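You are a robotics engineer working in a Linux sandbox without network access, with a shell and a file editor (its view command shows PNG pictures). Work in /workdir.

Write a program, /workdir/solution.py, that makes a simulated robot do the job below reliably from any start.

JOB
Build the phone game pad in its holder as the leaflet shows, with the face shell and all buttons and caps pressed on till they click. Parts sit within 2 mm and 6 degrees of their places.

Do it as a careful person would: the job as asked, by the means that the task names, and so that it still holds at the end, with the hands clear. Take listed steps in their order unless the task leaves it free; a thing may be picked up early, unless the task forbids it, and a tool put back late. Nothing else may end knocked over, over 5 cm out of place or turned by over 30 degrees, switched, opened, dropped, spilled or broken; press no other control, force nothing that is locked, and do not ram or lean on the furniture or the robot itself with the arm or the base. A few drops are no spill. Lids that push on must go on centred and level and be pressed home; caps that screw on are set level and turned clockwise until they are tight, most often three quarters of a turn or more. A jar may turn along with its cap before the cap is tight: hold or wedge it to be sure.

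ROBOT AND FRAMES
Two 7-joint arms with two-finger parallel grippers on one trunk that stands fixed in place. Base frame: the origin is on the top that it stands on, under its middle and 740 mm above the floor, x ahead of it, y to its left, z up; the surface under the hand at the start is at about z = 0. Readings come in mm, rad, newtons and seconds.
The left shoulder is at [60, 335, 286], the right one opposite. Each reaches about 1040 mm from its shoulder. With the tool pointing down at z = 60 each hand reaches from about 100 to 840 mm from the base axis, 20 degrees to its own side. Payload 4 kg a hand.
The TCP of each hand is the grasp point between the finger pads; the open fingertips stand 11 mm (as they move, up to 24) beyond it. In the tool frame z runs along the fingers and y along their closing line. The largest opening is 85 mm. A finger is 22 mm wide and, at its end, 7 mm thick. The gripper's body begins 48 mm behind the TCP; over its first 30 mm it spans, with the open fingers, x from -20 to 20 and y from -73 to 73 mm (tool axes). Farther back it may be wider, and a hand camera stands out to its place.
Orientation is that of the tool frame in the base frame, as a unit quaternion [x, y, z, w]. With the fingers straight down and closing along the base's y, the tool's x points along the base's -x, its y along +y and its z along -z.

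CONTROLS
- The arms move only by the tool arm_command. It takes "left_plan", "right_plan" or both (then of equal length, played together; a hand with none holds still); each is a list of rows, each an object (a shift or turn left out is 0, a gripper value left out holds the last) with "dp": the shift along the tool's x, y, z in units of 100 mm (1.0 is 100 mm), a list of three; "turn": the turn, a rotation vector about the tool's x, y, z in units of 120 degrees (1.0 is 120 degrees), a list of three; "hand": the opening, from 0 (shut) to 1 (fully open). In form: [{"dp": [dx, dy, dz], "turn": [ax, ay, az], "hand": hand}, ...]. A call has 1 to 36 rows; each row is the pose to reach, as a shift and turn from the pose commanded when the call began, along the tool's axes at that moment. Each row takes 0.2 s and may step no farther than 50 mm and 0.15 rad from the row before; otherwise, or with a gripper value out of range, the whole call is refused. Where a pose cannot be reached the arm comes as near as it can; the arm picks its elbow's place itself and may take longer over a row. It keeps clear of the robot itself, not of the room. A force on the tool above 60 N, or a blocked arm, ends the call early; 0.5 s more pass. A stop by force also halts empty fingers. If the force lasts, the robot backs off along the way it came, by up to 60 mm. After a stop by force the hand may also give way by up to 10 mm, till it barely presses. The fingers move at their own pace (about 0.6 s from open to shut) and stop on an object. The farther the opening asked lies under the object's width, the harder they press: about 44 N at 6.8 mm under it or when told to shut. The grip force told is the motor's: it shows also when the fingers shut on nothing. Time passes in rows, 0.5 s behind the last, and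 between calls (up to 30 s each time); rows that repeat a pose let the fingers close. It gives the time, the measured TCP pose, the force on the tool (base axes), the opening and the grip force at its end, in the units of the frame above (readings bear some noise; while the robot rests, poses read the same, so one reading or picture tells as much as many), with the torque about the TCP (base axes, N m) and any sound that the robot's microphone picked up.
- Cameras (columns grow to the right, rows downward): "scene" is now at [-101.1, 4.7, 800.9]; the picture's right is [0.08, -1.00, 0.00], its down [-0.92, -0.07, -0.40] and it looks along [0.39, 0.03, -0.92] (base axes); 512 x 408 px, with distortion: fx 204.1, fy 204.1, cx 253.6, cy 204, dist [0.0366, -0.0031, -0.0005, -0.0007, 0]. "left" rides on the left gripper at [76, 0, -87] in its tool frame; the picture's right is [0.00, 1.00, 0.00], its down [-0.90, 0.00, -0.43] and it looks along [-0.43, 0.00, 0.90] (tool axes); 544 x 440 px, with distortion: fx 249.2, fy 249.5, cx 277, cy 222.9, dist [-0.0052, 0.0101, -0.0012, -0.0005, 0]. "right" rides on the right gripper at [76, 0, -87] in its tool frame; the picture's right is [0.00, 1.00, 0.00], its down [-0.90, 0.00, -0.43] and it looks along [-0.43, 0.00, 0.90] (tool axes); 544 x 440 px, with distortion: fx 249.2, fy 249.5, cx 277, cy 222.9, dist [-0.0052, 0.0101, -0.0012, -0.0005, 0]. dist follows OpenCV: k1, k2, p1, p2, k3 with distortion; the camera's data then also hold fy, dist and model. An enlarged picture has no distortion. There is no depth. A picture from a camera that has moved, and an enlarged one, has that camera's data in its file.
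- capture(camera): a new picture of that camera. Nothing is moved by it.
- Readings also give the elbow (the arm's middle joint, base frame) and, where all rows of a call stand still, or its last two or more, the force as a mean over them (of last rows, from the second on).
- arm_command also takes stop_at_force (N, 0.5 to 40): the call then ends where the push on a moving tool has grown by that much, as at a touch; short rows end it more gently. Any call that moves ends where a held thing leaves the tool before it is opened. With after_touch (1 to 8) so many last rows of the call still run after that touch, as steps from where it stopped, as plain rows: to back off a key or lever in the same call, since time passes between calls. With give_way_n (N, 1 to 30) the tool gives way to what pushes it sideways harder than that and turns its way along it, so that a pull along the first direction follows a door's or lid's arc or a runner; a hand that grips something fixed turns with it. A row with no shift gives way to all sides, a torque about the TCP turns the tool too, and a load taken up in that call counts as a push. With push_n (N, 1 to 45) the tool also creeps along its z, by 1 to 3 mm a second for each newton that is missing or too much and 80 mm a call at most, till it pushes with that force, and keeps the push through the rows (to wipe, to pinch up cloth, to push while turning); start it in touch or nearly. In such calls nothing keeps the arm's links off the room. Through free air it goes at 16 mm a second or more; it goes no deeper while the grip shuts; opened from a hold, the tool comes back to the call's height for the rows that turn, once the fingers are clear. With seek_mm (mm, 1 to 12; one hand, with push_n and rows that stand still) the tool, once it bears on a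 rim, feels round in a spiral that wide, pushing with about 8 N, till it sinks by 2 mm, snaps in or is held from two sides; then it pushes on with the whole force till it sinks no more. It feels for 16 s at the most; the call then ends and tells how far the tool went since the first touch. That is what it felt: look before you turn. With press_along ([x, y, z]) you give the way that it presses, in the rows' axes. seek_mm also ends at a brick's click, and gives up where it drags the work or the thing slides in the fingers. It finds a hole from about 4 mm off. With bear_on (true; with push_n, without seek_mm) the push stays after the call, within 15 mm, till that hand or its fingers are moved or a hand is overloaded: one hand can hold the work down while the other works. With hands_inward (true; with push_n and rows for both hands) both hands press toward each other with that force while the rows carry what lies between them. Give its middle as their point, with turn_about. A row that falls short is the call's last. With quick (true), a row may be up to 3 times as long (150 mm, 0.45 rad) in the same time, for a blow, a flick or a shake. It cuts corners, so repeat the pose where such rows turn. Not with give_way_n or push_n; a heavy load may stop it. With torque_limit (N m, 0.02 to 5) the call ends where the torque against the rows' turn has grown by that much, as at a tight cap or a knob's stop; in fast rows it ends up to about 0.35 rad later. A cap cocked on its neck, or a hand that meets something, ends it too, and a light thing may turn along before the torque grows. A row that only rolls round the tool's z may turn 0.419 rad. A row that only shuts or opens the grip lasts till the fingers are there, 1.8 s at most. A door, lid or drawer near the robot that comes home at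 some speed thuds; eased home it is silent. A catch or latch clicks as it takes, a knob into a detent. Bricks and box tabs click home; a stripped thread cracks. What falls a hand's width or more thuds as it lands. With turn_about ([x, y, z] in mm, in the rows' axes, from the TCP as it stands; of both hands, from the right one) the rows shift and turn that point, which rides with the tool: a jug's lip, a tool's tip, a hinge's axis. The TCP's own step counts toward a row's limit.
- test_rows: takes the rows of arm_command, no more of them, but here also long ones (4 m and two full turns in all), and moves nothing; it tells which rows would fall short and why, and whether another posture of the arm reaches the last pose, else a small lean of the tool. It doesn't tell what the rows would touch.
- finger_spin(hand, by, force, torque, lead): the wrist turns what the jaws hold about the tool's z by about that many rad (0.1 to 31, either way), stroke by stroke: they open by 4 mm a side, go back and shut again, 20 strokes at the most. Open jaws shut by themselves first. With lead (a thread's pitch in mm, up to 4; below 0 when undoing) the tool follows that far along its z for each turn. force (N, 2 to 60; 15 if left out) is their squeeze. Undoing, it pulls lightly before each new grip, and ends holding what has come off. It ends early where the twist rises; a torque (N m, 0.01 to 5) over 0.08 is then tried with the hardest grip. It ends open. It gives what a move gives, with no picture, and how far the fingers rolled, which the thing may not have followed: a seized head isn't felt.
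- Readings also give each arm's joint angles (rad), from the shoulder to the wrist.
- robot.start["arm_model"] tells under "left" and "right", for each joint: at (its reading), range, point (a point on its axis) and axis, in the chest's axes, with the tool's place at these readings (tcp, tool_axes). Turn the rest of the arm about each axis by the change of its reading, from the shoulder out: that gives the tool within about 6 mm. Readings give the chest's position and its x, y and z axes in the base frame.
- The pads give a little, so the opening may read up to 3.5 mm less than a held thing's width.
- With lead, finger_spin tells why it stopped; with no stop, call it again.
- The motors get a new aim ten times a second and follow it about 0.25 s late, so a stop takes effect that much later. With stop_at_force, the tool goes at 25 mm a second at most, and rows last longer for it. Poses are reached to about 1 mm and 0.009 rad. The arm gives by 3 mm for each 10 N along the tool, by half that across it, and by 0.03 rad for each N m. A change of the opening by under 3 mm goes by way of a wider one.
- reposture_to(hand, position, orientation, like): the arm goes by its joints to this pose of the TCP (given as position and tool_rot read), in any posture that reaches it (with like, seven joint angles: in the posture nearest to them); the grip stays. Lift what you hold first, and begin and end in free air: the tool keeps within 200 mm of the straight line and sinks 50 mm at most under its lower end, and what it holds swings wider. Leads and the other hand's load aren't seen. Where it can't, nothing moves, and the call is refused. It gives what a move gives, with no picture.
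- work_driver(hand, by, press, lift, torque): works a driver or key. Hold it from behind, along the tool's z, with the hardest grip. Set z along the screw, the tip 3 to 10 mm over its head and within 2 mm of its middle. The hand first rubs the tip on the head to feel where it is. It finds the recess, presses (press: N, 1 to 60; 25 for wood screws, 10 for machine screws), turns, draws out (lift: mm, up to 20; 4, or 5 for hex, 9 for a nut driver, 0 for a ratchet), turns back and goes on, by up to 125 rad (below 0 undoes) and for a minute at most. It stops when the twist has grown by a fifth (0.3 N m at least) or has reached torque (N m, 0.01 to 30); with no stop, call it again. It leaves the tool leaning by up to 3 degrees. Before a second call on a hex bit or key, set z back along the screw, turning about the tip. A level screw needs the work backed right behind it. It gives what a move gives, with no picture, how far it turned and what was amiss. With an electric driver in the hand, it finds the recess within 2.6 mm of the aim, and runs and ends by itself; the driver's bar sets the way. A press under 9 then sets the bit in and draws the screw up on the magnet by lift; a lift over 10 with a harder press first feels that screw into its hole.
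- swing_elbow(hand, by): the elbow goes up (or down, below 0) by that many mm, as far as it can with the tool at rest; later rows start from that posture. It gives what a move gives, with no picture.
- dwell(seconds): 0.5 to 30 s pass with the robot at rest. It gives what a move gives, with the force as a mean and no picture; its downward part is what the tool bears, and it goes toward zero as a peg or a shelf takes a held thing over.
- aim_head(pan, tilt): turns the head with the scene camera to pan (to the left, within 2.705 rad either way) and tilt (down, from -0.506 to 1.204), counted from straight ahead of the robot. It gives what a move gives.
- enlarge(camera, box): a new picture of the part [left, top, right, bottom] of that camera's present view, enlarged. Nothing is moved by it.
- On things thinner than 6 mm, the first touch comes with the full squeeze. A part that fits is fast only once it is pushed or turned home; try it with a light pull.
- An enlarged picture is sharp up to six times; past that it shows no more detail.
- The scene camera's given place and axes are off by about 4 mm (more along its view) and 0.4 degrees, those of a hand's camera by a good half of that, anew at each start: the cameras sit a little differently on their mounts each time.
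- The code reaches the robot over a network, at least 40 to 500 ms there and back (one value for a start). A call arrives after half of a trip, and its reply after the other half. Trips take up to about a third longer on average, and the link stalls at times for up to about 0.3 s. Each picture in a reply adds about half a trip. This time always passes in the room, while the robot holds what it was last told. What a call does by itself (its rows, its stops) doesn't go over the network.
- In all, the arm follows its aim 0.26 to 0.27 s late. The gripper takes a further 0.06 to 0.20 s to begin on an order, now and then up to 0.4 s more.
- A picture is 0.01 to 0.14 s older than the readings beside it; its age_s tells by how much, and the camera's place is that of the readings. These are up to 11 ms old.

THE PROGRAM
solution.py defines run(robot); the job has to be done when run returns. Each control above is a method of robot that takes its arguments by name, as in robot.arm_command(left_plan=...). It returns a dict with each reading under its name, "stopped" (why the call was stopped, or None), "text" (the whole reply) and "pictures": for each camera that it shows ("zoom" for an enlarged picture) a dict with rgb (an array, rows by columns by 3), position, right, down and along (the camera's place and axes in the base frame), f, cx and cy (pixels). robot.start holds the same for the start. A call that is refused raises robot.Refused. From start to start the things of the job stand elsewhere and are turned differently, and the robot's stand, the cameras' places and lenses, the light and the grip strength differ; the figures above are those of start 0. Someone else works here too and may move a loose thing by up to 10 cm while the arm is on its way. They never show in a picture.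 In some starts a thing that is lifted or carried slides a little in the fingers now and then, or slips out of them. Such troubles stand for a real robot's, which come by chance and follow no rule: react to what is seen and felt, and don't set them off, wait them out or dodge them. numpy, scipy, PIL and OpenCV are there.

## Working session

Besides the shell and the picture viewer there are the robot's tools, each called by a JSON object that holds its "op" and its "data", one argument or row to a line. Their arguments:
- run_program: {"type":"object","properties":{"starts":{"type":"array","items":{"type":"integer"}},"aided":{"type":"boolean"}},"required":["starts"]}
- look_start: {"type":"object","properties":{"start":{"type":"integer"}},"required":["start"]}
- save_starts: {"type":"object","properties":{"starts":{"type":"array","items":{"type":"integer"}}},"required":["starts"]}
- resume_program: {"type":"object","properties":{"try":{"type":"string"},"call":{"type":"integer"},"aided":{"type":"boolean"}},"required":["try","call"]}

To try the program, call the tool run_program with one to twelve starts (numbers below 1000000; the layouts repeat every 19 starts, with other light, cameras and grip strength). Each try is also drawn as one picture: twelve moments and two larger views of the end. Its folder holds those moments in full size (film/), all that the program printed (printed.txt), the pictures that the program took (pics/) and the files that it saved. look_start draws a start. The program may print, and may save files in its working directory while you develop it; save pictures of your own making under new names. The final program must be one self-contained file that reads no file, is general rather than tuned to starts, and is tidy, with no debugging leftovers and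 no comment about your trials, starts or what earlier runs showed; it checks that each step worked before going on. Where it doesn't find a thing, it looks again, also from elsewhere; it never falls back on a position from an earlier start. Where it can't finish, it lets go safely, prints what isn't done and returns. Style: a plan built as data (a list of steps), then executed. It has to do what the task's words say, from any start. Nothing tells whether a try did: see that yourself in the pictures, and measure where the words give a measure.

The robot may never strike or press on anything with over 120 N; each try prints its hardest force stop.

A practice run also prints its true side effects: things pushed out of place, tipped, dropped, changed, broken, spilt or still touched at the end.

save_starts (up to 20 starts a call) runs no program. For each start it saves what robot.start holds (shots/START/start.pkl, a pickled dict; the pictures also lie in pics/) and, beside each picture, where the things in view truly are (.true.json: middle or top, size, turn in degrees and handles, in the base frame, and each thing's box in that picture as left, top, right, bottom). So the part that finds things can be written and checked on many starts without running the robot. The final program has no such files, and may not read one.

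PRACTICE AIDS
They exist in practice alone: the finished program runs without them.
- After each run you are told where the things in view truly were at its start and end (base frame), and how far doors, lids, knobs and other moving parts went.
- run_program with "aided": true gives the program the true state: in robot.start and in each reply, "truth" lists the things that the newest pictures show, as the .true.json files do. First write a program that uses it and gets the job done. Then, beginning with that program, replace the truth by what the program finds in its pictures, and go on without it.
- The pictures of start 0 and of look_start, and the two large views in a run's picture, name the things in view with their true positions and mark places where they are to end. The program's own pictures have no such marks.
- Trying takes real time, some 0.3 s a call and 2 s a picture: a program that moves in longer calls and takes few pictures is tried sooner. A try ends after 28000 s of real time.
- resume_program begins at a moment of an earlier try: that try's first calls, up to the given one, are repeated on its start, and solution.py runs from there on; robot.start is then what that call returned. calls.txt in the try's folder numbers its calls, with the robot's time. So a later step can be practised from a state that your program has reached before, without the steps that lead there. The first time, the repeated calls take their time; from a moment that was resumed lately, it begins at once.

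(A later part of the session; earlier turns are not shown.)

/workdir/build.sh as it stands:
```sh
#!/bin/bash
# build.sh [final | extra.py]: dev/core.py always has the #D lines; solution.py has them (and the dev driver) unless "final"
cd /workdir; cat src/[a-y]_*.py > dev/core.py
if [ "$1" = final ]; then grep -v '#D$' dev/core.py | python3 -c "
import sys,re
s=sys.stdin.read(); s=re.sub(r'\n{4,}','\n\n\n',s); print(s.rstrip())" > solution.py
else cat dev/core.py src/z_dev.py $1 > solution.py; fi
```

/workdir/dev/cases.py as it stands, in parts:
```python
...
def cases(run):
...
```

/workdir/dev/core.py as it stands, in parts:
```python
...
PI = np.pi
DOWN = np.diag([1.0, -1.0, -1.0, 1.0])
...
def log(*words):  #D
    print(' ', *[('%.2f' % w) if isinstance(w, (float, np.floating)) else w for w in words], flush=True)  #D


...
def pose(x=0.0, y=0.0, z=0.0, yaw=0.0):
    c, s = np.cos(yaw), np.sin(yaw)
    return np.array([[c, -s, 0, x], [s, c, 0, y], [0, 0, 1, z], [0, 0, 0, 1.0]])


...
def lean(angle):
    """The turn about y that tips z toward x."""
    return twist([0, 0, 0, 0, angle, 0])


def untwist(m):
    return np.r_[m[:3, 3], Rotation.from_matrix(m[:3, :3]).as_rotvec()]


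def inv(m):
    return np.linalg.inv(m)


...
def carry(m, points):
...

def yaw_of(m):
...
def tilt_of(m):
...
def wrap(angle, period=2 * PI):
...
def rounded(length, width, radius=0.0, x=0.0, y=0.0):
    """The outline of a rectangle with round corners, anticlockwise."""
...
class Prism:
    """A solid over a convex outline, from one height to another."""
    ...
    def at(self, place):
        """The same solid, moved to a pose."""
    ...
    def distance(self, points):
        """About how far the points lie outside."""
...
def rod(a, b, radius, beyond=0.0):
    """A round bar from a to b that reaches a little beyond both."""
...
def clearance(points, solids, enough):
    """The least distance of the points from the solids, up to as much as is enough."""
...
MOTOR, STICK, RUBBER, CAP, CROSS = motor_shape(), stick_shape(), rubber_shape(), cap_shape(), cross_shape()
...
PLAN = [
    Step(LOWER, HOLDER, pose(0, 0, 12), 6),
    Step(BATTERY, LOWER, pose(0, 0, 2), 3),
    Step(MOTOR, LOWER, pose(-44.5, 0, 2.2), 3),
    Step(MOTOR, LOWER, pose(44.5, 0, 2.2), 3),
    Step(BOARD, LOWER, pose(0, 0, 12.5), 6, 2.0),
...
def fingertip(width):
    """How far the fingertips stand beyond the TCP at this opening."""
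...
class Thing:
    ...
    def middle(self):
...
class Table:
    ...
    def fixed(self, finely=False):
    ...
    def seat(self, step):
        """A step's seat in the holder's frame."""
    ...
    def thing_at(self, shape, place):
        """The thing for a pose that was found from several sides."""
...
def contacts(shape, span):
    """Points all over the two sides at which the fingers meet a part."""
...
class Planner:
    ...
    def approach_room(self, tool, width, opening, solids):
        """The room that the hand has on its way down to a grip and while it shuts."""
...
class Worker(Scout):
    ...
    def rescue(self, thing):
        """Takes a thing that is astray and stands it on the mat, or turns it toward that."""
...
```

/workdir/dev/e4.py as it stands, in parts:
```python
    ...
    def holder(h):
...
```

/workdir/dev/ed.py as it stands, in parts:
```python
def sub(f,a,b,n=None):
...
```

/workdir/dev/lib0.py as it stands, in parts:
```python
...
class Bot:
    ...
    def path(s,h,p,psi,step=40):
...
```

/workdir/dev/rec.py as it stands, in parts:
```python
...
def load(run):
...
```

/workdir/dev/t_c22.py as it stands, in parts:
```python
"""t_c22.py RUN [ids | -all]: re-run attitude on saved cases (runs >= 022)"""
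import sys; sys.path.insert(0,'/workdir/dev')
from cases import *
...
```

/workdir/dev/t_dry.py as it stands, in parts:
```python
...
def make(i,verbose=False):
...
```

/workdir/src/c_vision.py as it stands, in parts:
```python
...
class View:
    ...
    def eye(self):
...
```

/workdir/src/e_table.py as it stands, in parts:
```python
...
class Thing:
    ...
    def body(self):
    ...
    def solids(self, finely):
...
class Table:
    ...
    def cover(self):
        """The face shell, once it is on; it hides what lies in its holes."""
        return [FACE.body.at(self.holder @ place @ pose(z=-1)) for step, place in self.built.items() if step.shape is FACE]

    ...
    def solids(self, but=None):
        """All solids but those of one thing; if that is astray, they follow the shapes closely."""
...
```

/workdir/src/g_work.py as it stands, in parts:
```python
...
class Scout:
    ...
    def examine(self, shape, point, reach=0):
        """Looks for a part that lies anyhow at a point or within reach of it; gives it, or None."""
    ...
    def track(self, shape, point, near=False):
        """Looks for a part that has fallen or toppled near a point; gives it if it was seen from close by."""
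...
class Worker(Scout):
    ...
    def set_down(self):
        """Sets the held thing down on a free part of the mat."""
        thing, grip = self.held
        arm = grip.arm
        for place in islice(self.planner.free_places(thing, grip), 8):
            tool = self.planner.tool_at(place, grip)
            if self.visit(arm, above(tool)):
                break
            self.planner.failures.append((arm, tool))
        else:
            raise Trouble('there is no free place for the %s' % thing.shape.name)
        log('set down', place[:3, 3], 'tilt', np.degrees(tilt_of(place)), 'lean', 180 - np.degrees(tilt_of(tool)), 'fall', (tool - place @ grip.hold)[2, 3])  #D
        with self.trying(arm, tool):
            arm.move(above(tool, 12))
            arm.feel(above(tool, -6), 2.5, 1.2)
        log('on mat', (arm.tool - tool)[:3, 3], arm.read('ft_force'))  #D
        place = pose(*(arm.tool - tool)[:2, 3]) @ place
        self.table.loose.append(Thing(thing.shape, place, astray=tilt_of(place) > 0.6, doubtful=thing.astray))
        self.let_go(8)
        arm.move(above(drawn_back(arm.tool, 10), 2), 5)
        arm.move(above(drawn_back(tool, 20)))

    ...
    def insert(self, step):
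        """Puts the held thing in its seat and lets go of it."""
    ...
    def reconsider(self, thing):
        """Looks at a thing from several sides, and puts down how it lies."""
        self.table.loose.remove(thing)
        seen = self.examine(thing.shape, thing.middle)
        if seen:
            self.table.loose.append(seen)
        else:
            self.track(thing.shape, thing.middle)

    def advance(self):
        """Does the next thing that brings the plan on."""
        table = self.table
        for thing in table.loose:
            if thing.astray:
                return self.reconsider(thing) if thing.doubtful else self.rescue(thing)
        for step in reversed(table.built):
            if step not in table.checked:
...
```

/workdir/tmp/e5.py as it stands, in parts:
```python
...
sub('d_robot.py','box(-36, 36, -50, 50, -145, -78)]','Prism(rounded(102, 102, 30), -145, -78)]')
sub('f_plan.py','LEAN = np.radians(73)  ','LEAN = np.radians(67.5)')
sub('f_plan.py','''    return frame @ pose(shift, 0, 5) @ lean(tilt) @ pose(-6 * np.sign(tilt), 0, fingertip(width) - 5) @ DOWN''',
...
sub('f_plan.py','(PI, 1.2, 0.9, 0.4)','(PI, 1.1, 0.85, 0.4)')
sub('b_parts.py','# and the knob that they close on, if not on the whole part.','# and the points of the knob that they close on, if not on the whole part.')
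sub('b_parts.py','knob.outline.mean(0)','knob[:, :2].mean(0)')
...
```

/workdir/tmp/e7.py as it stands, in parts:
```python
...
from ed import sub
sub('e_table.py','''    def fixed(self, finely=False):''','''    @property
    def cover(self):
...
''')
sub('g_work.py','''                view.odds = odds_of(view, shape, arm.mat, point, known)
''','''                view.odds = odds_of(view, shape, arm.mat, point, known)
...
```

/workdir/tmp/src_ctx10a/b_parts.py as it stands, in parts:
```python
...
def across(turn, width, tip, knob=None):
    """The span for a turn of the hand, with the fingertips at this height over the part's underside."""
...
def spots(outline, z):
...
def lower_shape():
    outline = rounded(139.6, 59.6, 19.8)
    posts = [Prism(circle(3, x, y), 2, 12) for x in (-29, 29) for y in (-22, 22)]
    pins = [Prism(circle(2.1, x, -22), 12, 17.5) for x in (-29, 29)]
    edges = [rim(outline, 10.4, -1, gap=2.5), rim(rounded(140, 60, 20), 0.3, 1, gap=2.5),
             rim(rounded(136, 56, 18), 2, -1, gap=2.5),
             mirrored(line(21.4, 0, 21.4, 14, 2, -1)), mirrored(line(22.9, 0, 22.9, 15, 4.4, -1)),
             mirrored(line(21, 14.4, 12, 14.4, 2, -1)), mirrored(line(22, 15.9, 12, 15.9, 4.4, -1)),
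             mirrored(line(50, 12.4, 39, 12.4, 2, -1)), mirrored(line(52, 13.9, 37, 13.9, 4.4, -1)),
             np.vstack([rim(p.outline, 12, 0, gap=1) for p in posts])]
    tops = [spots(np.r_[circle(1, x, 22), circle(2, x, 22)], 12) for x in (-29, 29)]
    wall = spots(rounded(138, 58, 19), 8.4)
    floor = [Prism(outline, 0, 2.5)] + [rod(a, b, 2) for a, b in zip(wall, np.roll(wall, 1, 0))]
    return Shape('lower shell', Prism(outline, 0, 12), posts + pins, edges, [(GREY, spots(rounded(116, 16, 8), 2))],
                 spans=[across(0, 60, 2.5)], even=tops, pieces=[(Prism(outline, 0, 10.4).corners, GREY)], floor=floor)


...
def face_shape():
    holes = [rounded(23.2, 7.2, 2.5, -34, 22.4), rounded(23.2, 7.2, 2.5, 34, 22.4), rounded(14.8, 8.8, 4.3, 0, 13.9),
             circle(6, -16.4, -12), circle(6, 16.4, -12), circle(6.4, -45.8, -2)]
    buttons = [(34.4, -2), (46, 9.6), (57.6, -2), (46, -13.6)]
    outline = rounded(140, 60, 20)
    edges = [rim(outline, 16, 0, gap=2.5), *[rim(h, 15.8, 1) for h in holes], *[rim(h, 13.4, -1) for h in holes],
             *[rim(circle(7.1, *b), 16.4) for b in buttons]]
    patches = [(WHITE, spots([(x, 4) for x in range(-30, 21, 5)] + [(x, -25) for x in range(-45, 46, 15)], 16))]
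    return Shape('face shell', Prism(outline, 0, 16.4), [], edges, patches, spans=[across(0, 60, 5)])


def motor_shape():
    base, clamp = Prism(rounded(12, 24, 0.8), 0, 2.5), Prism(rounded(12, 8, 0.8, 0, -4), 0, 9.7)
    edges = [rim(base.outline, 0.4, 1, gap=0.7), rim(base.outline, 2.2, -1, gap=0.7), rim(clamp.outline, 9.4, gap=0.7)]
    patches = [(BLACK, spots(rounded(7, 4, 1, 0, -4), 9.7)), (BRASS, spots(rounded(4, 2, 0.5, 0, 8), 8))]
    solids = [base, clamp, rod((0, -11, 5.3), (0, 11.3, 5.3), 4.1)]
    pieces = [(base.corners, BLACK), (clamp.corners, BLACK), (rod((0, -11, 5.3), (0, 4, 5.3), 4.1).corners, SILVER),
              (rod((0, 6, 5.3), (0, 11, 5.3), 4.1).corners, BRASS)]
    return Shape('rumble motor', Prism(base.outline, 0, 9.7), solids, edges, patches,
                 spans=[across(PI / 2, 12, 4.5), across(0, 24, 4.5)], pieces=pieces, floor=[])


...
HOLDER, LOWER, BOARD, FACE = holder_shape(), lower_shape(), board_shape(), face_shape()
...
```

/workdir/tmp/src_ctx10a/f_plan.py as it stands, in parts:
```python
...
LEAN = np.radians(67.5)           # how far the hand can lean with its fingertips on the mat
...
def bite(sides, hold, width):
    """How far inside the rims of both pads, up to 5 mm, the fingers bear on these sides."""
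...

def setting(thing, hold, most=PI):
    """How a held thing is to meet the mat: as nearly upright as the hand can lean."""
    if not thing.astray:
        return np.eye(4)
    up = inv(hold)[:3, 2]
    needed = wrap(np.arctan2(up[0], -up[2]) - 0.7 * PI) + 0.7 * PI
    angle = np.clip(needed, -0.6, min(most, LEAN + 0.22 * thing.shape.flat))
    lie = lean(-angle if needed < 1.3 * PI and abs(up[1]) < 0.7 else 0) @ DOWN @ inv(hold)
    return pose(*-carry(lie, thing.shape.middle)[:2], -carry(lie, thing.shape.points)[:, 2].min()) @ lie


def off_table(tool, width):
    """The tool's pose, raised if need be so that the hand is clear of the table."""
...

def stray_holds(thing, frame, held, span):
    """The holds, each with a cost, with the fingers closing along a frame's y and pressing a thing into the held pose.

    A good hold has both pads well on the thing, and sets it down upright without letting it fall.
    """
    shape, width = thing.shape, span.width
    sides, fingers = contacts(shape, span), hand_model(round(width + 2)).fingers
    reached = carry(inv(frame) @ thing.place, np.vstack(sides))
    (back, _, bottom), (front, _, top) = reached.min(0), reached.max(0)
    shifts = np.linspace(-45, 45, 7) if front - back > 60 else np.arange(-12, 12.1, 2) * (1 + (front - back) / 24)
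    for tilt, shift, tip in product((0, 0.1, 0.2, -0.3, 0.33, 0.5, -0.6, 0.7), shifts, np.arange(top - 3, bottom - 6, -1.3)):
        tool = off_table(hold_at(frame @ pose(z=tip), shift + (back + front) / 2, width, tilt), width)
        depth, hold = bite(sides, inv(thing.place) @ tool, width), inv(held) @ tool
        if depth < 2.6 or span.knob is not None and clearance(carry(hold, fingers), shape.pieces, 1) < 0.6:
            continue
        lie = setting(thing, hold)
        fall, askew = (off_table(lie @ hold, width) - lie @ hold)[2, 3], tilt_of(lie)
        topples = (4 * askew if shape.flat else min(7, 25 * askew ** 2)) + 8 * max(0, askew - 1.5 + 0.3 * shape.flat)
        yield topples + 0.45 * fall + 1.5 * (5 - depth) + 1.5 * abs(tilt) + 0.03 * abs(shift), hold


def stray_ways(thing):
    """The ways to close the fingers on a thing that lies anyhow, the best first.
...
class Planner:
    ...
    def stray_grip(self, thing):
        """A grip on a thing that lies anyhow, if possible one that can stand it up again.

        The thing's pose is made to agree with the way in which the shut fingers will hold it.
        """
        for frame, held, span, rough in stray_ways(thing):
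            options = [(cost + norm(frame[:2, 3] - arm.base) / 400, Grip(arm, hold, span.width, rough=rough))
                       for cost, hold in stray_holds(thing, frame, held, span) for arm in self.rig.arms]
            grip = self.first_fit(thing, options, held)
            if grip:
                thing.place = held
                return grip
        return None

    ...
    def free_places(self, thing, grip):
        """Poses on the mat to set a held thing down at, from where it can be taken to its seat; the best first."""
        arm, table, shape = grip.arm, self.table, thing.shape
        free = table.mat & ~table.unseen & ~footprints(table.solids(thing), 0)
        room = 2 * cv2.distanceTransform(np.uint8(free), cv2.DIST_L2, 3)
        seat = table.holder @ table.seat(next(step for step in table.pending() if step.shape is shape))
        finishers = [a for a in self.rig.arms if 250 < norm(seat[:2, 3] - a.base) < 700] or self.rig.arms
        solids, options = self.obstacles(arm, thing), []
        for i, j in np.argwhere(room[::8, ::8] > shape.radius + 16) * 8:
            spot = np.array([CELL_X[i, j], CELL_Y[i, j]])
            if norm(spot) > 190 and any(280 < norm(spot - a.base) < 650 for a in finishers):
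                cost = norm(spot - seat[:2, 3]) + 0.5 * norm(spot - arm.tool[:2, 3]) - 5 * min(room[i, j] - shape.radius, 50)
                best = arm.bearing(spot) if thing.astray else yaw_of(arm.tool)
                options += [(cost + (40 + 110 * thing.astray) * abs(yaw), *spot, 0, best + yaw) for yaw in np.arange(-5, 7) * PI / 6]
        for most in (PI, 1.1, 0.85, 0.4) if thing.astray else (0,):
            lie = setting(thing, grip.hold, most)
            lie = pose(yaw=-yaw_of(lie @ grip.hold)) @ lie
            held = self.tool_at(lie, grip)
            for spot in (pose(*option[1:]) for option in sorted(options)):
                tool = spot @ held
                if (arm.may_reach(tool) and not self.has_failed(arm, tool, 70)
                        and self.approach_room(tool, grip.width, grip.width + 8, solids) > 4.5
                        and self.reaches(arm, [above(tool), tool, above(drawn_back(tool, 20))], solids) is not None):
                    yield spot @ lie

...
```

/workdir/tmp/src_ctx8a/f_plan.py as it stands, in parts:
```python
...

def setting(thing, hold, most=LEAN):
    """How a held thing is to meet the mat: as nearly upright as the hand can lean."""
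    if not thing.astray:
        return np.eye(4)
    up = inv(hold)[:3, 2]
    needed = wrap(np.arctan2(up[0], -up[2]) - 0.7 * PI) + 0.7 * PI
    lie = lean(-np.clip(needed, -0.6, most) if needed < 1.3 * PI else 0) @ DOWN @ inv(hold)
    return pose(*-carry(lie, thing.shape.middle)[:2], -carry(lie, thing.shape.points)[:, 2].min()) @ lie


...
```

```bash
cd /workdir && python3 dev/t_c22.py 022 -l | grep -E 'home|shoulder|but ' | grep -v '^203:1[0-9][0-9]' | awk '{printf "%s %s %s t%s/%s; ", $1,$2,$4,$8,$12; if (NR%5==0) print ""}' | cut -c1-230 | head -40; echo; grep -h "bevel" runs/022*/printed.txt | awk '{printf "%s ", $2}'
```

```text
200:82 shoulder m tz/z; 200:85 shoulder m tz/z; 200:88 shoulder m tz/z; 202:63 home R125 t92/90; 202:66 home R20 t91/90; 
202:69 home R20 t85/90; 202:72 home R20 t89/90; 202:75 home R125 t90/90; 202:78 home R20 t89/90; 202:81 home R20 t91/90; 
202:84 home R20 t0/0; 202:100 teal R125 t90/; 202:103 teal R19 t89/; 202:106 teal R19 t0/; 203:78 shoulder m tz/z; 
203:81 shoulder m tz/z; 203:97 pink R125 t180/; 204:102 shoulder m tz/z; 204:105 shoulder m tz/z; 204:108 shoulder m tz/z; 
204:111 shoulder m tz/z; 204:114 shoulder m tz/z; 204:117 shoulder m tz/z; 205:83 home R20 t0/0; 205:87 home R20 t0/0; 
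206:70 home R125 t180/0; 206:73 home R20 t0/0; 206:90 teal R125 t180/; 206:93 teal R19 t180/; 206:96 teal R19 t180/; 
206:99 teal R19 t89/; 206:102 teal R19 t90/; 206:105 teal R19 t180/; 206:108 teal R19 t180/; 206:111 teal R19 t62/; 
206:114 teal R125 t94/; 206:117 teal R19 t90/; 206:120 teal R19 t90/; 206:123 teal R19 t90/; 206:126 teal R19 t90/; 
206:129 teal R19 t90/; 206:132 teal R19 t90/; 206:135 teal R19 t0/; 207:63 shoulder m tz/z; 207:66 shoulder m tz/z; 
207:71 shoulder m tz/z; 207:74 shoulder m tz/z; 207:78 shoulder m tz/; 207:81 shoulder m tz/z; 207:84 shoulder m tz/z; 
207:101 pink R125 t92/; 207:104 pink R19 t93/; 207:107 pink R19 t0/; 208:98 shoulder m tz/z; 208:101 shoulder m tz/z; 
208:104 shoulder m tz/z; 211:71 shoulder m tz/z; 211:74 shoulder m tz/z; 211:77 shoulder m tz/z; 211:80 shoulder m tz/z; 
211:97 pink R125 t89/90; 211:100 pink R19 t89/90; 211:103 pink R19 t0/0; 

0.10 0.50 0.18 0.46 0.12 0.68 0.12 0.30 0.03 0.31 0.35 0.04 0.70 0.27 0.04 0.17 0.08 0.10 0.16 0.48 0.05 0.64 0.50 0.67 0.44 0.45 0.37 0.26 0.02 0.27 0.02 0.33 0.02 0.12 0.03 0.11 0.15 0.03 0.11 
```

```bash
cd /workdir && cat > tmp/e9.py <<'EOF'
import sys; sys.path.insert(0,'/workdir/dev')
from ed import sub
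sub('g_work.py','''        place = pose(*(arm.tool - tool)[:2, 3]) @ place
        self.table.loose.append(Thing(thing.shape, place, astray=tilt_of(place) > 0.6, doubtful=thing.astray))
''','''        place = pose(*(arm.tool - tool)[:2, 3]) @ place
        self.table.loose.append(Thing(thing.shape, place, astray=thing.astray, doubtful=thing.astray))
''')
sub('g_work.py','''        """Looks at a thing from several sides, and puts down how it lies."""
        self.table.loose.remove(thing)
        seen = self.examine(thing.shape, thing.middle)
        if seen:
            self.table.loose.append(seen)
        else:
            self.track(thing.shape, thing.middle)
''','''        """Looks at a thing from several sides, and puts down how it lies.

        The ends of a plain part look much alike, so it is taken not to have turned end over end.
        """
        shape, table = thing.shape, self.table
        table.loose.remove(thing)
        seen = self.examine(shape, thing.middle)
        if not seen:
            self.track(shape, thing.middle)
        elif shape.plain and seen.place[:3, 2] @ thing.place[:3, 2] < -0.2:
            log('tracked the other way up')  #D
            table.loose.append(table.thing_at(shape, seen.place @ shape.overturn))
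        else:
            table.loose.append(seen)
''')
sub('f_plan.py','''        fall, askew = (off_table(lie @ hold, width) - lie @ hold)[2, 3], tilt_of(lie)
        topples = (4 * askew if shape.flat else min(7, 25 * askew ** 2)) + 8 * max(0, askew - 1.5 + 0.3 * shape.flat)
        yield topples + 0.45 * fall''','''        fall = (off_table(lie @ hold, width) - lie @ hold)[2, 3]
        yield toppling(shape, lie) + 0.45 * fall''')
sub('f_plan.py','''def stray_holds(''','''def toppling(shape, lie):
    """A cost for the chance that a part does not come to stand upright if it is let go in this pose."""
    askew = tilt_of(lie)
    if shape.flat:
        return 4 * askew + 8 * (askew > 1.45)
    foot = shape.points[shape.points[:, 2] < 0.1] @ -lie[2, :3]
    tipping = np.arctan2(foot.max() + 1e-6, shape.middle[2] * np.sin(askew))
    return min(7, 9 * (askew / tipping) ** 2) + 8 * max(0, askew - 1.5)


def stray_holds(''')
EOF
python3 tmp/e9.py && ./build.sh && python3 dev/t_stray.py 0 2>&1 | cut -c1-200
```

```text
0 teal but 90 stray grip left [469.  35.  24.] width 10 20 lean 0.0  set down [447.  22.   2.] tilt 23.0 lean 68.0 fall 0.0 cpu 1.6 sim 44
0 shoulder 90 stray grip left [411.  91.  26.] width 22 32 lean 19.0  set down [479. 100.   0.] tilt 4.0 lean 68.0 fall 6.0 cpu 1.3 sim 42
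0 thumb ca 63 stray grip right [ 319. -382.   29.] width 18 28 lean 6.0  set down [464. 116.   0.] tilt 0.0 lean 57.0 fall 6.0 cpu 0.6 sim 38
0 thumb ca 90 stray grip right [ 325. -383.   29.] width 18 28 lean 19.0  set down [ 463. -156.    0.] tilt 4.0 lean 68.0 fall 6.0 cpu 0.7 sim 40
0 thumb ca 180 stray grip right [ 315. -388.   25.] width 18 28 lean 6.0  set down [ 457. -156.   13.] tilt 107.0 lean 67.0 fall 0.0 cpu 0.7 sim 39
0 directio 55 stray grip right [ 450. -102.   37.] width 22.0 32.0 lean 0.0  set down [464. 116.   0.] tilt 0.0 lean 55.0 fall 0.0 cpu 0.6 sim 42
0 directio 180 stray grip right [441. -92.  26.] width 22.0 32.0 lean 19.0  set down [ 444. -115.   12.] tilt 94.0 lean 68.0 fall 1.0 cpu 0.6 sim 41
0 stick mo 90 stray grip right [482. -39.  30.] width 16 26 lean 19.0  set down [ 463. -156.    0.] tilt 4.0 lean 68.0 fall 0.0 cpu 1.2 sim 42
0 rumble m 90 stray grip left [531. 328.  29.] width 24 34 lean 6.0  set down [479. 101.   2.] tilt 17.0 lean 68.0 fall 1.0 cpu 2.4 sim 49
0 home but 180 stray grip right [402. -43.  27.] width 8.0 18.0 lean 19.0  set down [ 458. -156.    8.] tilt 94.0 lean 68.0 fall 0.0 cpu 1.3 sim 44
0 home but 90 stray grip right [400. -52.  25.] width 14.0 24.0 lean 6.0  set down [ 462. -156.    1.] tilt 17.0 lean 68.0 fall 0.0 cpu 0.8 sim 48
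0 battery 180 stray grip left [483. 546.  26.] width 28.0 38.0 lean 19.0  set down [477. 544.  21.] tilt 81.0 lean 80.0 fall 0.0 cpu 1.8 sim 43
0 contact  180 stray grip left [312. 404.  26.] width 33 43 lean 19.0  set down [417. 166.  16.] tilt 81.0 lean 80.0 fall 23.0 cpu 2.0 sim 40
0 contact  90 stray grip left [323. 409.  35.] width 33 43 lean 29.0  set down [464. 116.   0.] tilt 0.0 lean 61.0 fall 8.0 cpu 2.0 sim 42
0 face she 8 stray grip right [ 262. -240.   33.] width 60 70 lean 6.0  set down [ 320. -236.    0.] tilt 0.0 lean 2.0 fall 0.0 cpu 0.3 sim 36
0 circuit  14 stray grip right [377. 252.  37.] width 14.0 24.0 lean 17.0  set down [384. 276.   0.] tilt 0.0 lean 3.0 fall 0.0 cpu 0.6 sim 44
```

```bash
cd /workdir && cat > tmp/e10.py <<'EOF'
import sys; sys.path.insert(0,'/workdir/dev')
from ed import sub
sub('f_plan.py','def setting(thing, hold, most=PI):','def setting(thing, hold, most=LEAN):')
sub('f_plan.py','np.clip(needed, -0.6, min(most, LEAN + 0.22 * thing.shape.flat))','np.clip(needed, -0.6, most)')
sub('f_plan.py','for most in (PI, 1.1, 0.85, 0.4)','for most in (LEAN, 1.05, 0.85, 0.4)')
sub('f_plan.py','return 4 * askew + 8 * (askew > 1.45)','return 4 * askew + 25 * max(0, askew - 1.3)')
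EOF
python3 tmp/e10.py && ./build.sh && python3 dev/t_stray.py 0 2>&1 | cut -c1-200 | tail -6
cat > dev/t_onpad.py <<'EOF'
"""strays in the holes and on the pad: is there a grip?"""
import os; os.environ['OMP_NUM_THREADS']=os.environ['OPENBLAS_NUM_THREADS']='1'
import sys; sys.path.insert(0,'/workdir/dev')
from t_dry import *
def upto(i,k):
    W=make(i,False); T=W.table
    for s in PLAN[:k]:
        T.built[s]=T.seat(s); T.checked.add(s); T.loose.remove(next(t for t in T.loose if t.shape is s.shape))
    T.loose.remove(next(t for t in T.loose if t.shape is PLAN[k].shape))
    return W,T
def attempt(W,t,tag):
    W.table.loose.append(t); out=[]; t0=time.time(); core.log=lambda *w: out.append(w) if w[0] in('set down','stray grip') else 0
    try: W.rescue(t)
    except Trouble as e: out.append(('FAIL',e))
    return ' '.join(map(str,[tag,*[np.round(x,0) if isinstance(x,(float,np.ndarray)) else x for w in out for x in w],'cpu %.1f'%(time.time()-t0)]))
def hole(a):
    i,k,flip=a; W,T=upto(i,k); s=PLAN[k]
    return attempt(W,Thing(s.shape,T.holder@T.seat(s)@(s.shape.overturn if flip else np.eye(4)),True),'%d %s'%(k,s.shape.name[:8]))
if __name__=='__main__':
    from multiprocessing import Pool
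    for r in Pool(2).imap(hole,[(int(sys.argv[1]),k,10<=k<=16) for k in range(0,20)]): print(r)
EOF
python3 dev/t_onpad.py 0 | cut -c1-200
```

```text
0 home but 90 stray grip right [400. -52.  25.] width 14.0 24.0 lean 6.0  set down [ 462. -156.    1.] tilt 17.0 lean 68.0 fall 0.0 cpu 0.9 sim 48
0 battery 180 stray grip left [487. 546.  26.] width 28.0 38.0 lean 29.0  set down [461. 119.  21.] tilt 84.0 lean 67.0 fall 0.0 cpu 2.1 sim 44
0 contact  180 stray grip left [316. 399.  25.] width 33 43 lean 40.0  set down [478. 102.  16.] tilt 72.0 lean 68.0 fall 1.0 cpu 2.1 sim 42
0 contact  90 stray grip left [320. 408.  36.] width 33 43 lean 6.0  set down [479. 100.   5.] tilt 17.0 lean 68.0 fall 0.0 cpu 2.3 sim 40
0 face she 8 stray grip right [ 262. -240.   33.] width 60 70 lean 6.0  set down [ 320. -236.    0.] tilt 0.0 lean 2.0 fall 0.0 cpu 0.3 sim 36
0 circuit  14 stray grip right [377. 252.  37.] width 14.0 24.0 lean 17.0  set down [384. 276.   0.] tilt 0.0 lean 3.0 fall 0.0 cpu 0.6 sim 44
Still running in the background as job /tmp/bash_jobs.1000/69e0a29a0fec (pid 5809).
```

```bash
cd /workdir; cat /tmp/bash_jobs.1000/69e0a29a0fec/rc 2>/dev/null; tail -22 /tmp/bash_jobs.1000/69e0a29a0fec/stdout | cut -c1-180; tail -5 /tmp/bash_jobs.1000/69e0a29a0fec/stderr; ps aux --sort=-%cpu | head -5 | cut -c1-150
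```

```text
0
0 face she 8 stray grip right [ 262. -240.   33.] width 60 70 lean 6.0  set down [ 320. -236.    0.] tilt 0.0 lean 2.0 fall 0.0 cpu 0.3 sim 36
0 circuit  14 stray grip right [377. 252.  37.] width 14.0 24.0 lean 17.0  set down [384. 276.   0.] tilt 0.0 lean 3.0 fall 0.0 cpu 0.6 sim 44
0 lower sh stray grip left [302.  54.  34.] width 60 70 lean 0.0  set down [ 144. -140.    0.] tilt 0.0 lean 0.0 fall 0.0 cpu 0.7
1 battery stray grip left [302.  50.  41.] width 28.0 38.0 lean 0.0  set down [176.  84.   0.] tilt 0.0 lean 0.0 fall 0.0 cpu 3.4
2 rumble m stray grip left [302.  84.  43.] width 12 22 lean 0.0  set down [176.  84.   0.] tilt 0.0 lean 0.0 fall 0.0 cpu 3.1
3 rumble m stray grip right [302.  -5.  43.] width 12 22 lean 0.0  set down [176. -76.   0.] tilt 0.0 lean 0.0 fall 0.0 cpu 3.0
4 circuit  stray grip left [316.  39.  51.] width 6.0 16.0 lean 0.0  set down [ 144. -140.    0.] tilt 0.0 lean 0.0 fall 0.0 cpu 0.2
5 contact  stray grip left [300.  95.  51.] width 33 43 lean 0.0  set down [176.  84.   0.] tilt 0.0 lean 0.0 fall 0.0 cpu 4.2
6 contact  stray grip right [300. -16.  51.] width 33 43 lean 0.0  set down [176. -76.   0.] tilt 0.0 lean 0.0 fall 0.0 cpu 4.2
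7 stick mo stray grip left [290.  53.  54.] width 16 26 lean 0.0  set down [176.  84.   0.] tilt 0.0 lean 0.0 fall 0.0 cpu 3.7
8 stick mo stray grip left [290.  26.  54.] width 16 26 lean 0.0  set down [176.  84.   0.] tilt 0.0 lean 0.0 fall 0.0 cpu 3.9
9 face she stray grip left [302.  69.  50.] width 60 70 lean 0.0  set down [ 160. -156.    0.] tilt 0.0 lean 0.0 fall 0.0 cpu 1.2
10 home but FAIL no hand can get at the home button cpu 91.1
11 shoulder FAIL no hand can get at the shoulder bar cpu 74.8
12 shoulder FAIL no hand can get at the shoulder bar cpu 75.9
13 purple b FAIL no hand can get at the purple button cpu 223.5
14 teal but FAIL no hand can get at the teal button cpu 282.4
15 pink but FAIL no hand can get at the pink button cpu 266.8
16 yellow b FAIL no hand can get at the yellow button cpu 317.1
17 directio stray grip left [300.  85.  66.] width 22.0 32.0 lean 0.0  set down [176.  84.   0.] tilt 0.0 lean 0.0 fall 0.0 cpu 1.8
18 thumb ca stray grip left [290.  56.  69.] width 18 28 lean 17.0  set down [432.  52.   0.] tilt 0.0 lean 17.0 fall 0.0 cpu 1.2
19 thumb ca stray grip left [290.  27.  70.] width 18 28 lean 6.0  set down [176.  84.   0.] tilt 0.0 lean 6.0 fall 0.0 cpu 0.9
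USER       PID %CPU %MEM    VSZ   RSS TTY      STAT START   TIME COMMAND
root         1  0.5  0.3  66376 14096 ?        S<Ll 12:10   1:27 /process_api --firecracker-init --addr 0.0.0.0:2024 --max-ws-buffer-size 32768 --bloc
root       463  0.5  0.0      0     0 ?        I    12:10   1:25 [kdamond.0]
root        43  0.0  0.0      0     0 ?        SN   12:10   0:03 [khugepaged]
```

```bash
cd /workdir && cat > tmp/e11.py <<'EOF'
import sys; sys.path.insert(0,'/workdir/dev')
from ed import sub
sub('b_parts.py','''edges, patches, spans=[across(0, 60, 5)])''','''edges, patches, spans=[across(0, 60, 5)],
                 floor=[Prism(outline, 0, 15.3)])''')
sub('e_table.py','''[FACE.body.at(self.holder @ place @ pose(z=-1)) for step''','''[FACE.floor[0].at(self.holder @ place) for step''')
sub('f_plan.py','''def stray_holds(thing, frame, held, span):''','''def stray_holds(thing, frame, held, span, solids):''')
sub('f_plan.py','''    reached = carry(inv(frame) @ thing.place, np.vstack(sides))
''','''    tips, reached = fingers[fingers[:, 2] > fingertip(width) - 7][::2], carry(inv(frame) @ thing.place, np.vstack(sides))
''')
sub('f_plan.py','''        depth, hold = bite(sides, inv(thing.place) @ tool, width), inv(held) @ tool
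        if depth < 2.6 or span.knob is not None and clearance(carry(hold, fingers), shape.pieces, 1) < 0.6:
            continue
''','''        depth, hold = bite(sides, inv(thing.place) @ tool, width), inv(held) @ tool
        if depth < 2.6 or clearance(carry(tool, tips), solids, 1) < 0.6:
            continue
        if span.knob is not None and clearance(carry(hold, fingers), shape.pieces, 1) < 0.6:
            continue
''')
sub('f_plan.py','''        for frame, held, span, rough in stray_ways(thing):
''','''        near = [solid for solid in self.table.solids(thing) if solid.distance(thing.middle) < thing.shape.size + 25]
        for frame, held, span, rough in stray_ways(thing):
''')
sub('f_plan.py','stray_holds(thing, frame, held, span) for arm','stray_holds(thing, frame, held, span, near) for arm')
EOF
python3 tmp/e11.py && ./build.sh && sed -i 's/for k in range(0,20)\]/for k in range(int(sys.argv[2]),int(sys.argv[3]))]/; s/print(r)$/print(r,flush=True)/' dev/t_onpad.py && timeout 200 python3 dev/t_onpad.py 0 10 17 | cut -c1-200
```

```text
10 home but stray grip left [316.  42.  63.] width 8.0 18.0 lean 0.0  set down [ 222. -200.   11.] tilt 112.0 lean 68.0 fall 0.0 cpu 1.5
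11 shoulder stray grip left [325.  76.  64.] width 6.0 16.0 lean 6.0  set down [446.  -7.  14.] tilt 107.0 lean 68.0 fall 0.0 cpu 0.7
12 shoulder stray grip left [325.   8.  64.] width 6.0 16.0 lean 6.0  set down [446.  -7.  14.] tilt 107.0 lean 68.0 fall 0.0 cpu 0.7
13 purple b stray grip right [309. -12.  64.] width 10 20 lean 0.0  set down [398. -50.   9.] tilt 112.0 lean 68.0 fall 9.0 cpu 1.3
14 teal but stray grip left [294.   5.  64.] width 10 15 lean 0.0  set down [446.   9.   9.] tilt 112.0 lean 68.0 fall 9.0 cpu 2.2
15 pink but stray grip right [289. -13.  64.] width 10 20 lean 0.0  set down [161. 110.   9.] tilt 112.0 lean 68.0 fall 9.0 cpu 1.5
16 yellow b stray grip right [300. -24.  64.] width 10 20 lean 0.0  set down [446.  78.   9.] tilt 112.0 lean 68.0 fall 9.0 cpu 1.2
```

```bash
cd /workdir && cat > dev/t_mc.py <<'EOF'
"""Monte-Carlo strays on the pad and holder: is there a grip?"""
from t_onpad import *
def drop(T,shape,P):
    pts=np.vstack([shape.points]+[p.faces[:,:3] for p in shape.pieces]); sol=T.fixed(True)[5:]
    for z in np.arange(60,-0.1,-0.5):
        Q=pose(z=z-carry(P,shape.points)[:,2].min())@P
        if clearance(carry(pose(z=-0.5)@Q,pts),sol,1)<0: break
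    return Q
def one(n):
    rng=np.random.default_rng(n); k=int(rng.choice([1,2,3,5,6,7,8,*range(10,20)])); W,T=upto(n%19,k); s=PLAN[k].shape
    xy=rng.uniform([-85,-45],[85,45]) if n%2 else T.seat(PLAN[k])[:2,3]+rng.normal(0,12,2)
    tilt=0 if s.flat else rng.choice([0,90]); P=T.holder@pose(*xy,0,rng.uniform(0,6.28))@lean(np.radians(tilt))@pose(yaw=PI/2*rng.integers(2))@pose(*-s.middle)
    Q=drop(T,s,P)
    r=attempt(W,T.thing_at(s,Q),'%d k%d %s xy %s t%d low %.0f'%(n,k,s.name[:8],xy.round(),tilt,carry(Q,s.points)[:,2].min()))
    return re.sub(r'stray grip \w+ \[.*?\]|set down \[.*?\]','',r)
if __name__=='__main__':
    from multiprocessing import Pool
    for r in Pool(2).imap_unordered(one,range(int(sys.argv[1]),int(sys.argv[2]))): print(r,flush=True)
EOF
cat > tmp/t210.py <<'EOF'
import sys; sys.path.insert(0,'/workdir/dev')
from t_onpad import *
for c in pickle.load(open('runs/022_start210/cases.pkl','rb'))[-3:]:
    W,T=upto(210%19,2); P=T.holder@inv(c['holder'])@c['found'][0][0]
    print(attempt(W,T.thing_at(MOTOR,P),str(untwist(inv(T.holder)@P).round(2))),flush=True)
EOF
timeout 120 python3 tmp/t210.py | cut -c1-200; cd /workdir; timeout 300 python3 dev/t_mc.py 0 80 > tmp/mc.txt; grep -c . tmp/mc.txt; grep -E "FAIL|rough" tmp/mc.txt | cut -c1-170; awk '{print $NF}' tmp/mc.txt | sort -n | tail -5 | tr '\n' ' '
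```

```text
[-61.59   1.76  13.97   0.01  -0.03   0.03] FAIL no hand can get at the rumble motor cpu 3.7
[-61.54   1.8   13.78  -0.01  -0.05   0.03] FAIL no hand can get at the rumble motor cpu 3.3
[-61.54   1.66  14.    -0.02  -0.03   0.04] FAIL no hand can get at the rumble motor cpu 3.2
80
2.1 2.2 2.2 2.8 2.9 
```

```bash
cd /workdir && cat > tmp/t210b.py <<'EOF'
import sys; sys.path.insert(0,'/workdir/dev')
from t_onpad import *
c=pickle.load(open('runs/022_start210/cases.pkl','rb'))[-1]
W,T=upto(210%19,2); P=T.holder@inv(c['holder'])@c['found'][0][0]; t=T.thing_at(MOTOR,P); T.loose.append(t)
near=[s for s in T.solids(t) if s.distance(t.middle)<40]
for frame,held,span,rough in stray_ways(t):
    yaw=np.degrees(yaw_of(inv(T.holder)@frame))
    if abs(wrap(yaw,180))>20: continue
    a=list(stray_holds(t,frame,held,span,[])); b=list(stray_holds(t,frame,held,span,near))
    best=max([(W.planner.approach_room(held@h,span.width,span.width+3,near),tuple(untwist(inv(T.holder)@held@h@DOWN).round(1))) for _,h in a],default=None)
    print(round(yaw),rough,round(span.width,1),len(a),len(b),best,[(s.min(0).round(1),s.max(0).round(1)) for s in contacts(MOTOR,span)])
EOF
timeout 200 python3 tmp/t210b.py | sed 's/np.float64//g; s/array//g' | cut -c1-260
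```

```text
2 False 24 189 0 ((-0.6595635635117638), ((-50.1), (2.2), (36.5), (-0.0), (0.0), (0.0))) [(([-5.2, 12. ,  0. ]), ([ 5.2, 12. ,  2.5])), (([ -5.2, -12. ,   0. ]), ([  5.2, -12. ,   2.5]))]
-178 False 24 187 0 ((-0.6595635635117638), ((-50.1), (2.2), (36.5), (0.0), (0.0), (-3.1))) [(([ -5.2, -12. ,   0. ]), ([  5.2, -12. ,   2.5])), (([-5.2, 12. ,  0. ]), ([ 5.2, 12. ,  2.5]))]
165 True 26.0 117 0 ((-0.986174087697222), ((-65.2), (2.7), (37.1), (-0.7), (0.1), (2.8))) [(([ -5.2, -12. ,   0. ]), ([ -5.2, -12. ,   2.5])), (([ 5.2, 12. ,  0. ]), ([ 5.2, 12. ,  2.5]))]
-15 True 26.0 118 0 ((-1.0541067921718348), ((-55.1), (-0.0), (36.1), (0.0), (-0.0), (-0.3))) [(([ 5.2, 12. ,  0. ]), ([ 5.2, 12. ,  2.5])), (([ -5.2, -12. ,   0. ]), ([ -5.2, -12. ,   2.5]))]
165 True 23.5 0 0 None [(([ -4.2, -11. ,   5.3]), ([ -4.2, -11. ,   5.3])), (([ 3.6, 11. ,  4.9]), ([ 4.2, 11. ,  7.4]))]
-15 True 23.5 0 0 None [(([ 3.6, 11. ,  4.9]), ([ 4.2, 11. ,  7.4])), (([ -4.2, -11. ,   5.3]), ([ -4.2, -11. ,   5.3]))]
-165 True 25.8 73 0 ((-1.217643488387452), ((-62.3), (1.5), (37.4), (0.1), (0.0), (-2.9))) [(([  5.2, -12. ,   0. ]), ([  5.2, -12. ,   2.5])), (([-5.2, 12. ,  0. ]), ([-5.2, 12. ,  2.5]))]
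15 True 25.8 71 0 ((-1.2066557821597605), ((-60.9), (1.9), (36.1), (-0.0), (0.1), (0.3))) [(([-5.2, 12. ,  0. ]), ([-5.2, 12. ,  2.5])), (([  5.2, -12. ,   0. ]), ([  5.2, -12. ,   2.5]))]
-165 True 23.3 1 0 ((-1.194617251879471), ((-57.5), (2.9), (41.4), (-0.4), (-0.1), (-2.8))) [(([  3.8, -11. ,   4.9]), ([  4.2, -11. ,   6. ])), (([-4.2, 11. ,  5.3]), ([-3.5, 11. ,  7.4]))]
15 True 23.3 1 0 ((-0.8462917880151792), ((-59.1), (2.5), (41.5), (-0.0), (0.1), (0.3))) [(([-4.2, 11. ,  5.3]), ([-3.5, 11. ,  7.4])), (([  3.8, -11. ,   4.9]), ([  4.2, -11. ,   6. ]))]
0 True 22.3 36 0 ((-0.22244767605624105), ((-65.8), (1.8), (42.4), (0.0), (0.1), (-0.0))) [(([-0.4, 10.9,  4.9]), ([ 4.2, 11. ,  9.5])), (([ -4.2, -11. ,   4.9]), ([ -0.4, -11. ,   8.1]))]
180 True 22.3 43 0 ((-0.3071999653773645), ((-68.1), (1.8), (42.4), (-0.2), (0.0), (3.1))) [(([ -4.2, -11. ,   4.9]), ([ -0.4, -11. ,   8.1])), (([-0.4, 10.9,  4.9]), ([ 4.2, 11. ,  9.5]))]
180 True 24.5 39 0 ((-1.0589288380457162), ((-58.8), (1.7), (36.1), (0.0), (-0.0), (3.1))) [(([ -5.2, -12. ,   0. ]), ([ -5.2, -12. ,   2.5])), (([ 5.2, 12. ,  0. ]), ([ 5.2, 12. ,  2.5]))]
0 True 24.5 42 0 ((-1.0589288380457162), ((-58.8), (1.7), (36.1), (0.0), (0.0), (-0.0))) [(([ 5.2, 12. ,  0. ]), ([ 5.2, 12. ,  2.5])), (([ -5.2, -12. ,   0. ]), ([ -5.2, -12. ,   2.5]))]
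```

```bash
cd /workdir && cat > tmp/e12.py <<'EOF'
import sys; sys.path.insert(0,'/workdir/dev')
from ed import sub
sub('b_parts.py','''    solids = [base, clamp, rod((0, -11, 5.3), (0, 11.3, 5.3), 4.1)]
''','''    barrel = rod((0, -11.2, 5.3), (0, 11.2, 5.3), 4.1)
''')
sub('b_parts.py','''Prism(base.outline, 0, 9.7), solids, edges, patches,
                 spans=[across(PI / 2, 12, 4.5), across(0, 24, 4.5)],''','''Prism(base.outline, 0, 9.7), [base, clamp, barrel], edges, patches,
                 spans=[across(PI / 2, 12, 4.5), across(0, 23, 4.5, barrel.corners)],''')
EOF
python3 tmp/e12.py && ./build.sh && timeout 120 python3 tmp/t210.py | cut -c1-200; timeout 100 python3 tmp/t210b.py | sed 's/np.float64//g; s/array//g' | cut -c1-200 | head -2
```

```text
[-61.59   1.76  13.97   0.01  -0.03   0.03] FAIL no hand can get at the rumble motor cpu 4.0
[-61.54   1.8   13.78  -0.01  -0.05   0.03] FAIL no hand can get at the rumble motor cpu 3.6
[-61.54   1.66  14.    -0.02  -0.03   0.04] FAIL no hand can get at the rumble motor cpu 3.6
2 False 23 99 4 ((-0.0044956774554236745), ((-50.9), (2.2), (41.9), (-0.0), (0.0), (0.0))) [(([-4.2, 11.2,  1.1]), ([ 4.2, 11.2,  9.5])), (([ -4.2, -11.2,   1.1]), ([  4.2, -11.2,   9.5]))]
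-178 False 23 101 7 ((0.43283684837331293), ((-54.2), (2.1), (43.7), (0.3), (0.0), (-3.1))) [(([ -4.2, -11.2,   1.1]), ([  4.2, -11.2,   9.5])), (([-4.2, 11.2,  1.1]), ([ 4.2, 11.2,  9.5]))]
```

```bash
cd /workdir && cat > tmp/e13.py <<'EOF'
import sys; sys.path.insert(0,'/workdir/dev')
from ed import sub
sub('b_parts.py','''    wall = spots(rounded(138, 58, 19), 8.4)
    floor = [Prism(outline, 0, 2.5)] + [rod(a, b, 2) for a, b in zip(wall, np.roll(wall, 1, 0))]
''','''    inner, outer = rounded(136, 56, 18), rounded(141.6, 61.6, 20.8)
    floor = [Prism(outline, 0, 2.5)]
    floor += [Prism(np.array([inner[k - 1], outer[k - 1], outer[k], inner[k]]), 0, 10.4) for k in range(len(inner))]
''')
EOF
python3 tmp/e13.py && ./build.sh && timeout 120 python3 tmp/t210.py | cut -c1-200; timeout 100 python3 tmp/t210b.py | sed 's/np.float64//g; s/array//g' | cut -c1-200 | head -2
```

```text
[-61.59   1.76  13.97   0.01  -0.03   0.03] stray grip left [254.  90.  43.] width 23 26 lean 6.0  set down [400.  20.   0.] tilt 0.0 lean 4.0 fall 0.0 cpu 0.8
[-61.54   1.8   13.78  -0.01  -0.05   0.03] stray grip left [254.  90.  43.] width 23 26 lean 6.0  set down [400.  20.   0.] tilt 0.0 lean 3.0 fall 0.0 cpu 0.6
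[-61.54   1.66  14.    -0.02  -0.03   0.04] stray grip left [254.  90.  43.] width 23 26 lean 6.0  set down [400.  20.   0.] tilt 0.0 lean 4.0 fall 0.0 cpu 1.0
2 False 23 99 4 ((0.4685998561576419), ((-51.5), (2.2), (43.4), (-0.0), (0.7), (0.0))) [(([-4.2, 11.2,  1.1]), ([ 4.2, 11.2,  9.5])), (([ -4.2, -11.2,   1.1]), ([  4.2, -11.2,   9.5]))]
-178 False 23 101 6 ((1.0855761388467045), ((-54.2), (2.1), (43.7), (0.3), (0.0), (-3.1))) [(([ -4.2, -11.2,   1.1]), ([  4.2, -11.2,   9.5])), (([-4.2, 11.2,  1.1]), ([ 4.2, 11.2,  9.5]))]
```

```bash
cd /workdir && (timeout 280 python3 dev/t_dry.py 0 1 2 3 4 5 6 7 8 9 > tmp/d1.txt 2>&1 & timeout 280 python3 dev/t_dry.py 10 11 12 13 14 15 16 17 18 > tmp/d2.txt 2>&1; wait); cat tmp/d1.txt tmp/d2.txt | cut -c1-170; timeout 280 python3 dev/t_flow.py 0 1 2 3 4 5 2>&1 | cut -c1-20,600-1150
```

```text
0 sim 528 s cpu 5 s R L L L L L L L L L L L R R R R R R R R*thumb(t14) R
1 sim 570 s cpu 6 s R R R R*rumbl(t0) R R L L L R R R L R*shoul(t25) R L L L L L L L
2 sim 606 s cpu 6 s L L L R*rumbl(t25) R L L L R L L*face (t0) L L L R*shoul(t14) R R R R L L L R
3 sim 572 s cpu 6 s R R R L L L L R L*stick(t14) L R L L L L R L R R L L
4 sim 544 s cpu 7 s R R R L L L L L L L L R R*shoul(t14) R R L R R R R R
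5 sim 580 s cpu 6 s R L*batte(t25) R L L L L L L L L L L R*shoul(t35) R R R R*pink (t14) R R R R R
6 sim 588 s cpu 6 s L L R L L L L R L*stick(t14) L L R R L*shoul(t14) L R R R R R R R
7 sim 619 s cpu 6 s R R L L*rumbl(t14) R R L L R L*stick(t25) R R L L L L L L R*yello(t14) R R R L
8 sim 579 s cpu 6 s R R L L L L L R L*stick(t14) R R R L L R R R R R R L
9 sim 570 s cpu 7 s L L L L L L L L L R R L R R*purpl(t14) R R L L R R R
10 sim 532 s cpu 4 s L R R R R L L L L L L L L L L L L*yello(t14) L R R R
11 sim 571 s cpu 6 s L R*batte(t14) R R L L L L L L*stick(t14) R R R R R R R R R R R R
12 sim 565 s cpu 5 s R R L L L L L L R L*face (t0) R R L L L L L L L L R
13 sim 579 s cpu 7 s L R*batte(t14) R L L L L L L L L L L R R L R R R R R*thumb(t35) R
14 sim 563 s cpu 9 s L R R R R L L L R L R R R R R R R R R R*thumb(t14) L
15 sim 557 s cpu 6 s L L L L L L L L R L R*home (t35) L L R L L R R R R R
16 sim 721 s cpu 8 s R L L*rumbl(t14) R L*rumbl(t35) L L L*conta(t0) R L L*stick(t25) R L R L L L*shoul(t14) L L L L L R R L
17 sim 600 s cpu 5 s R L L L L L L R L*stick(t14) R L R R L*shoul(t14) L L L L R R R L
18 sim 585 s cpu 4 s L L*batte(t14) R R L L L L L L L L L R L R R L*yello(t14) L L L R
0 sim 1228 cpu 21 |0
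1 sim 1716 cpu 36 |0
2 sim 2314 cpu 73 |0 c25 c125 c110 c25 c25 c125 c110 c25 c25 c25 c125 c25 c25 c125 c25 [TROUBLE slip] c125 c110 c25 c25 [TROUBLE slip] c125 c25 c110 c25 [TROUBLE slip] c125 c110 S c25 |12 [TROUBLE slip] c125 c25 c110 c25 S c25 |13 |14 c125 c19 c19 c125 c19 c19 c19 |15 |16 |17 |18 |19
3 sim 1060 cpu 21 |0
4 sim 549 cpu 7 |0 |
5 sim 1579 cpu 37 |0
```

```bash
cd /workdir && ./build.sh && python3 -c "import solution" && cp -r src tmp/src_run023
```

```text
(no output)
```

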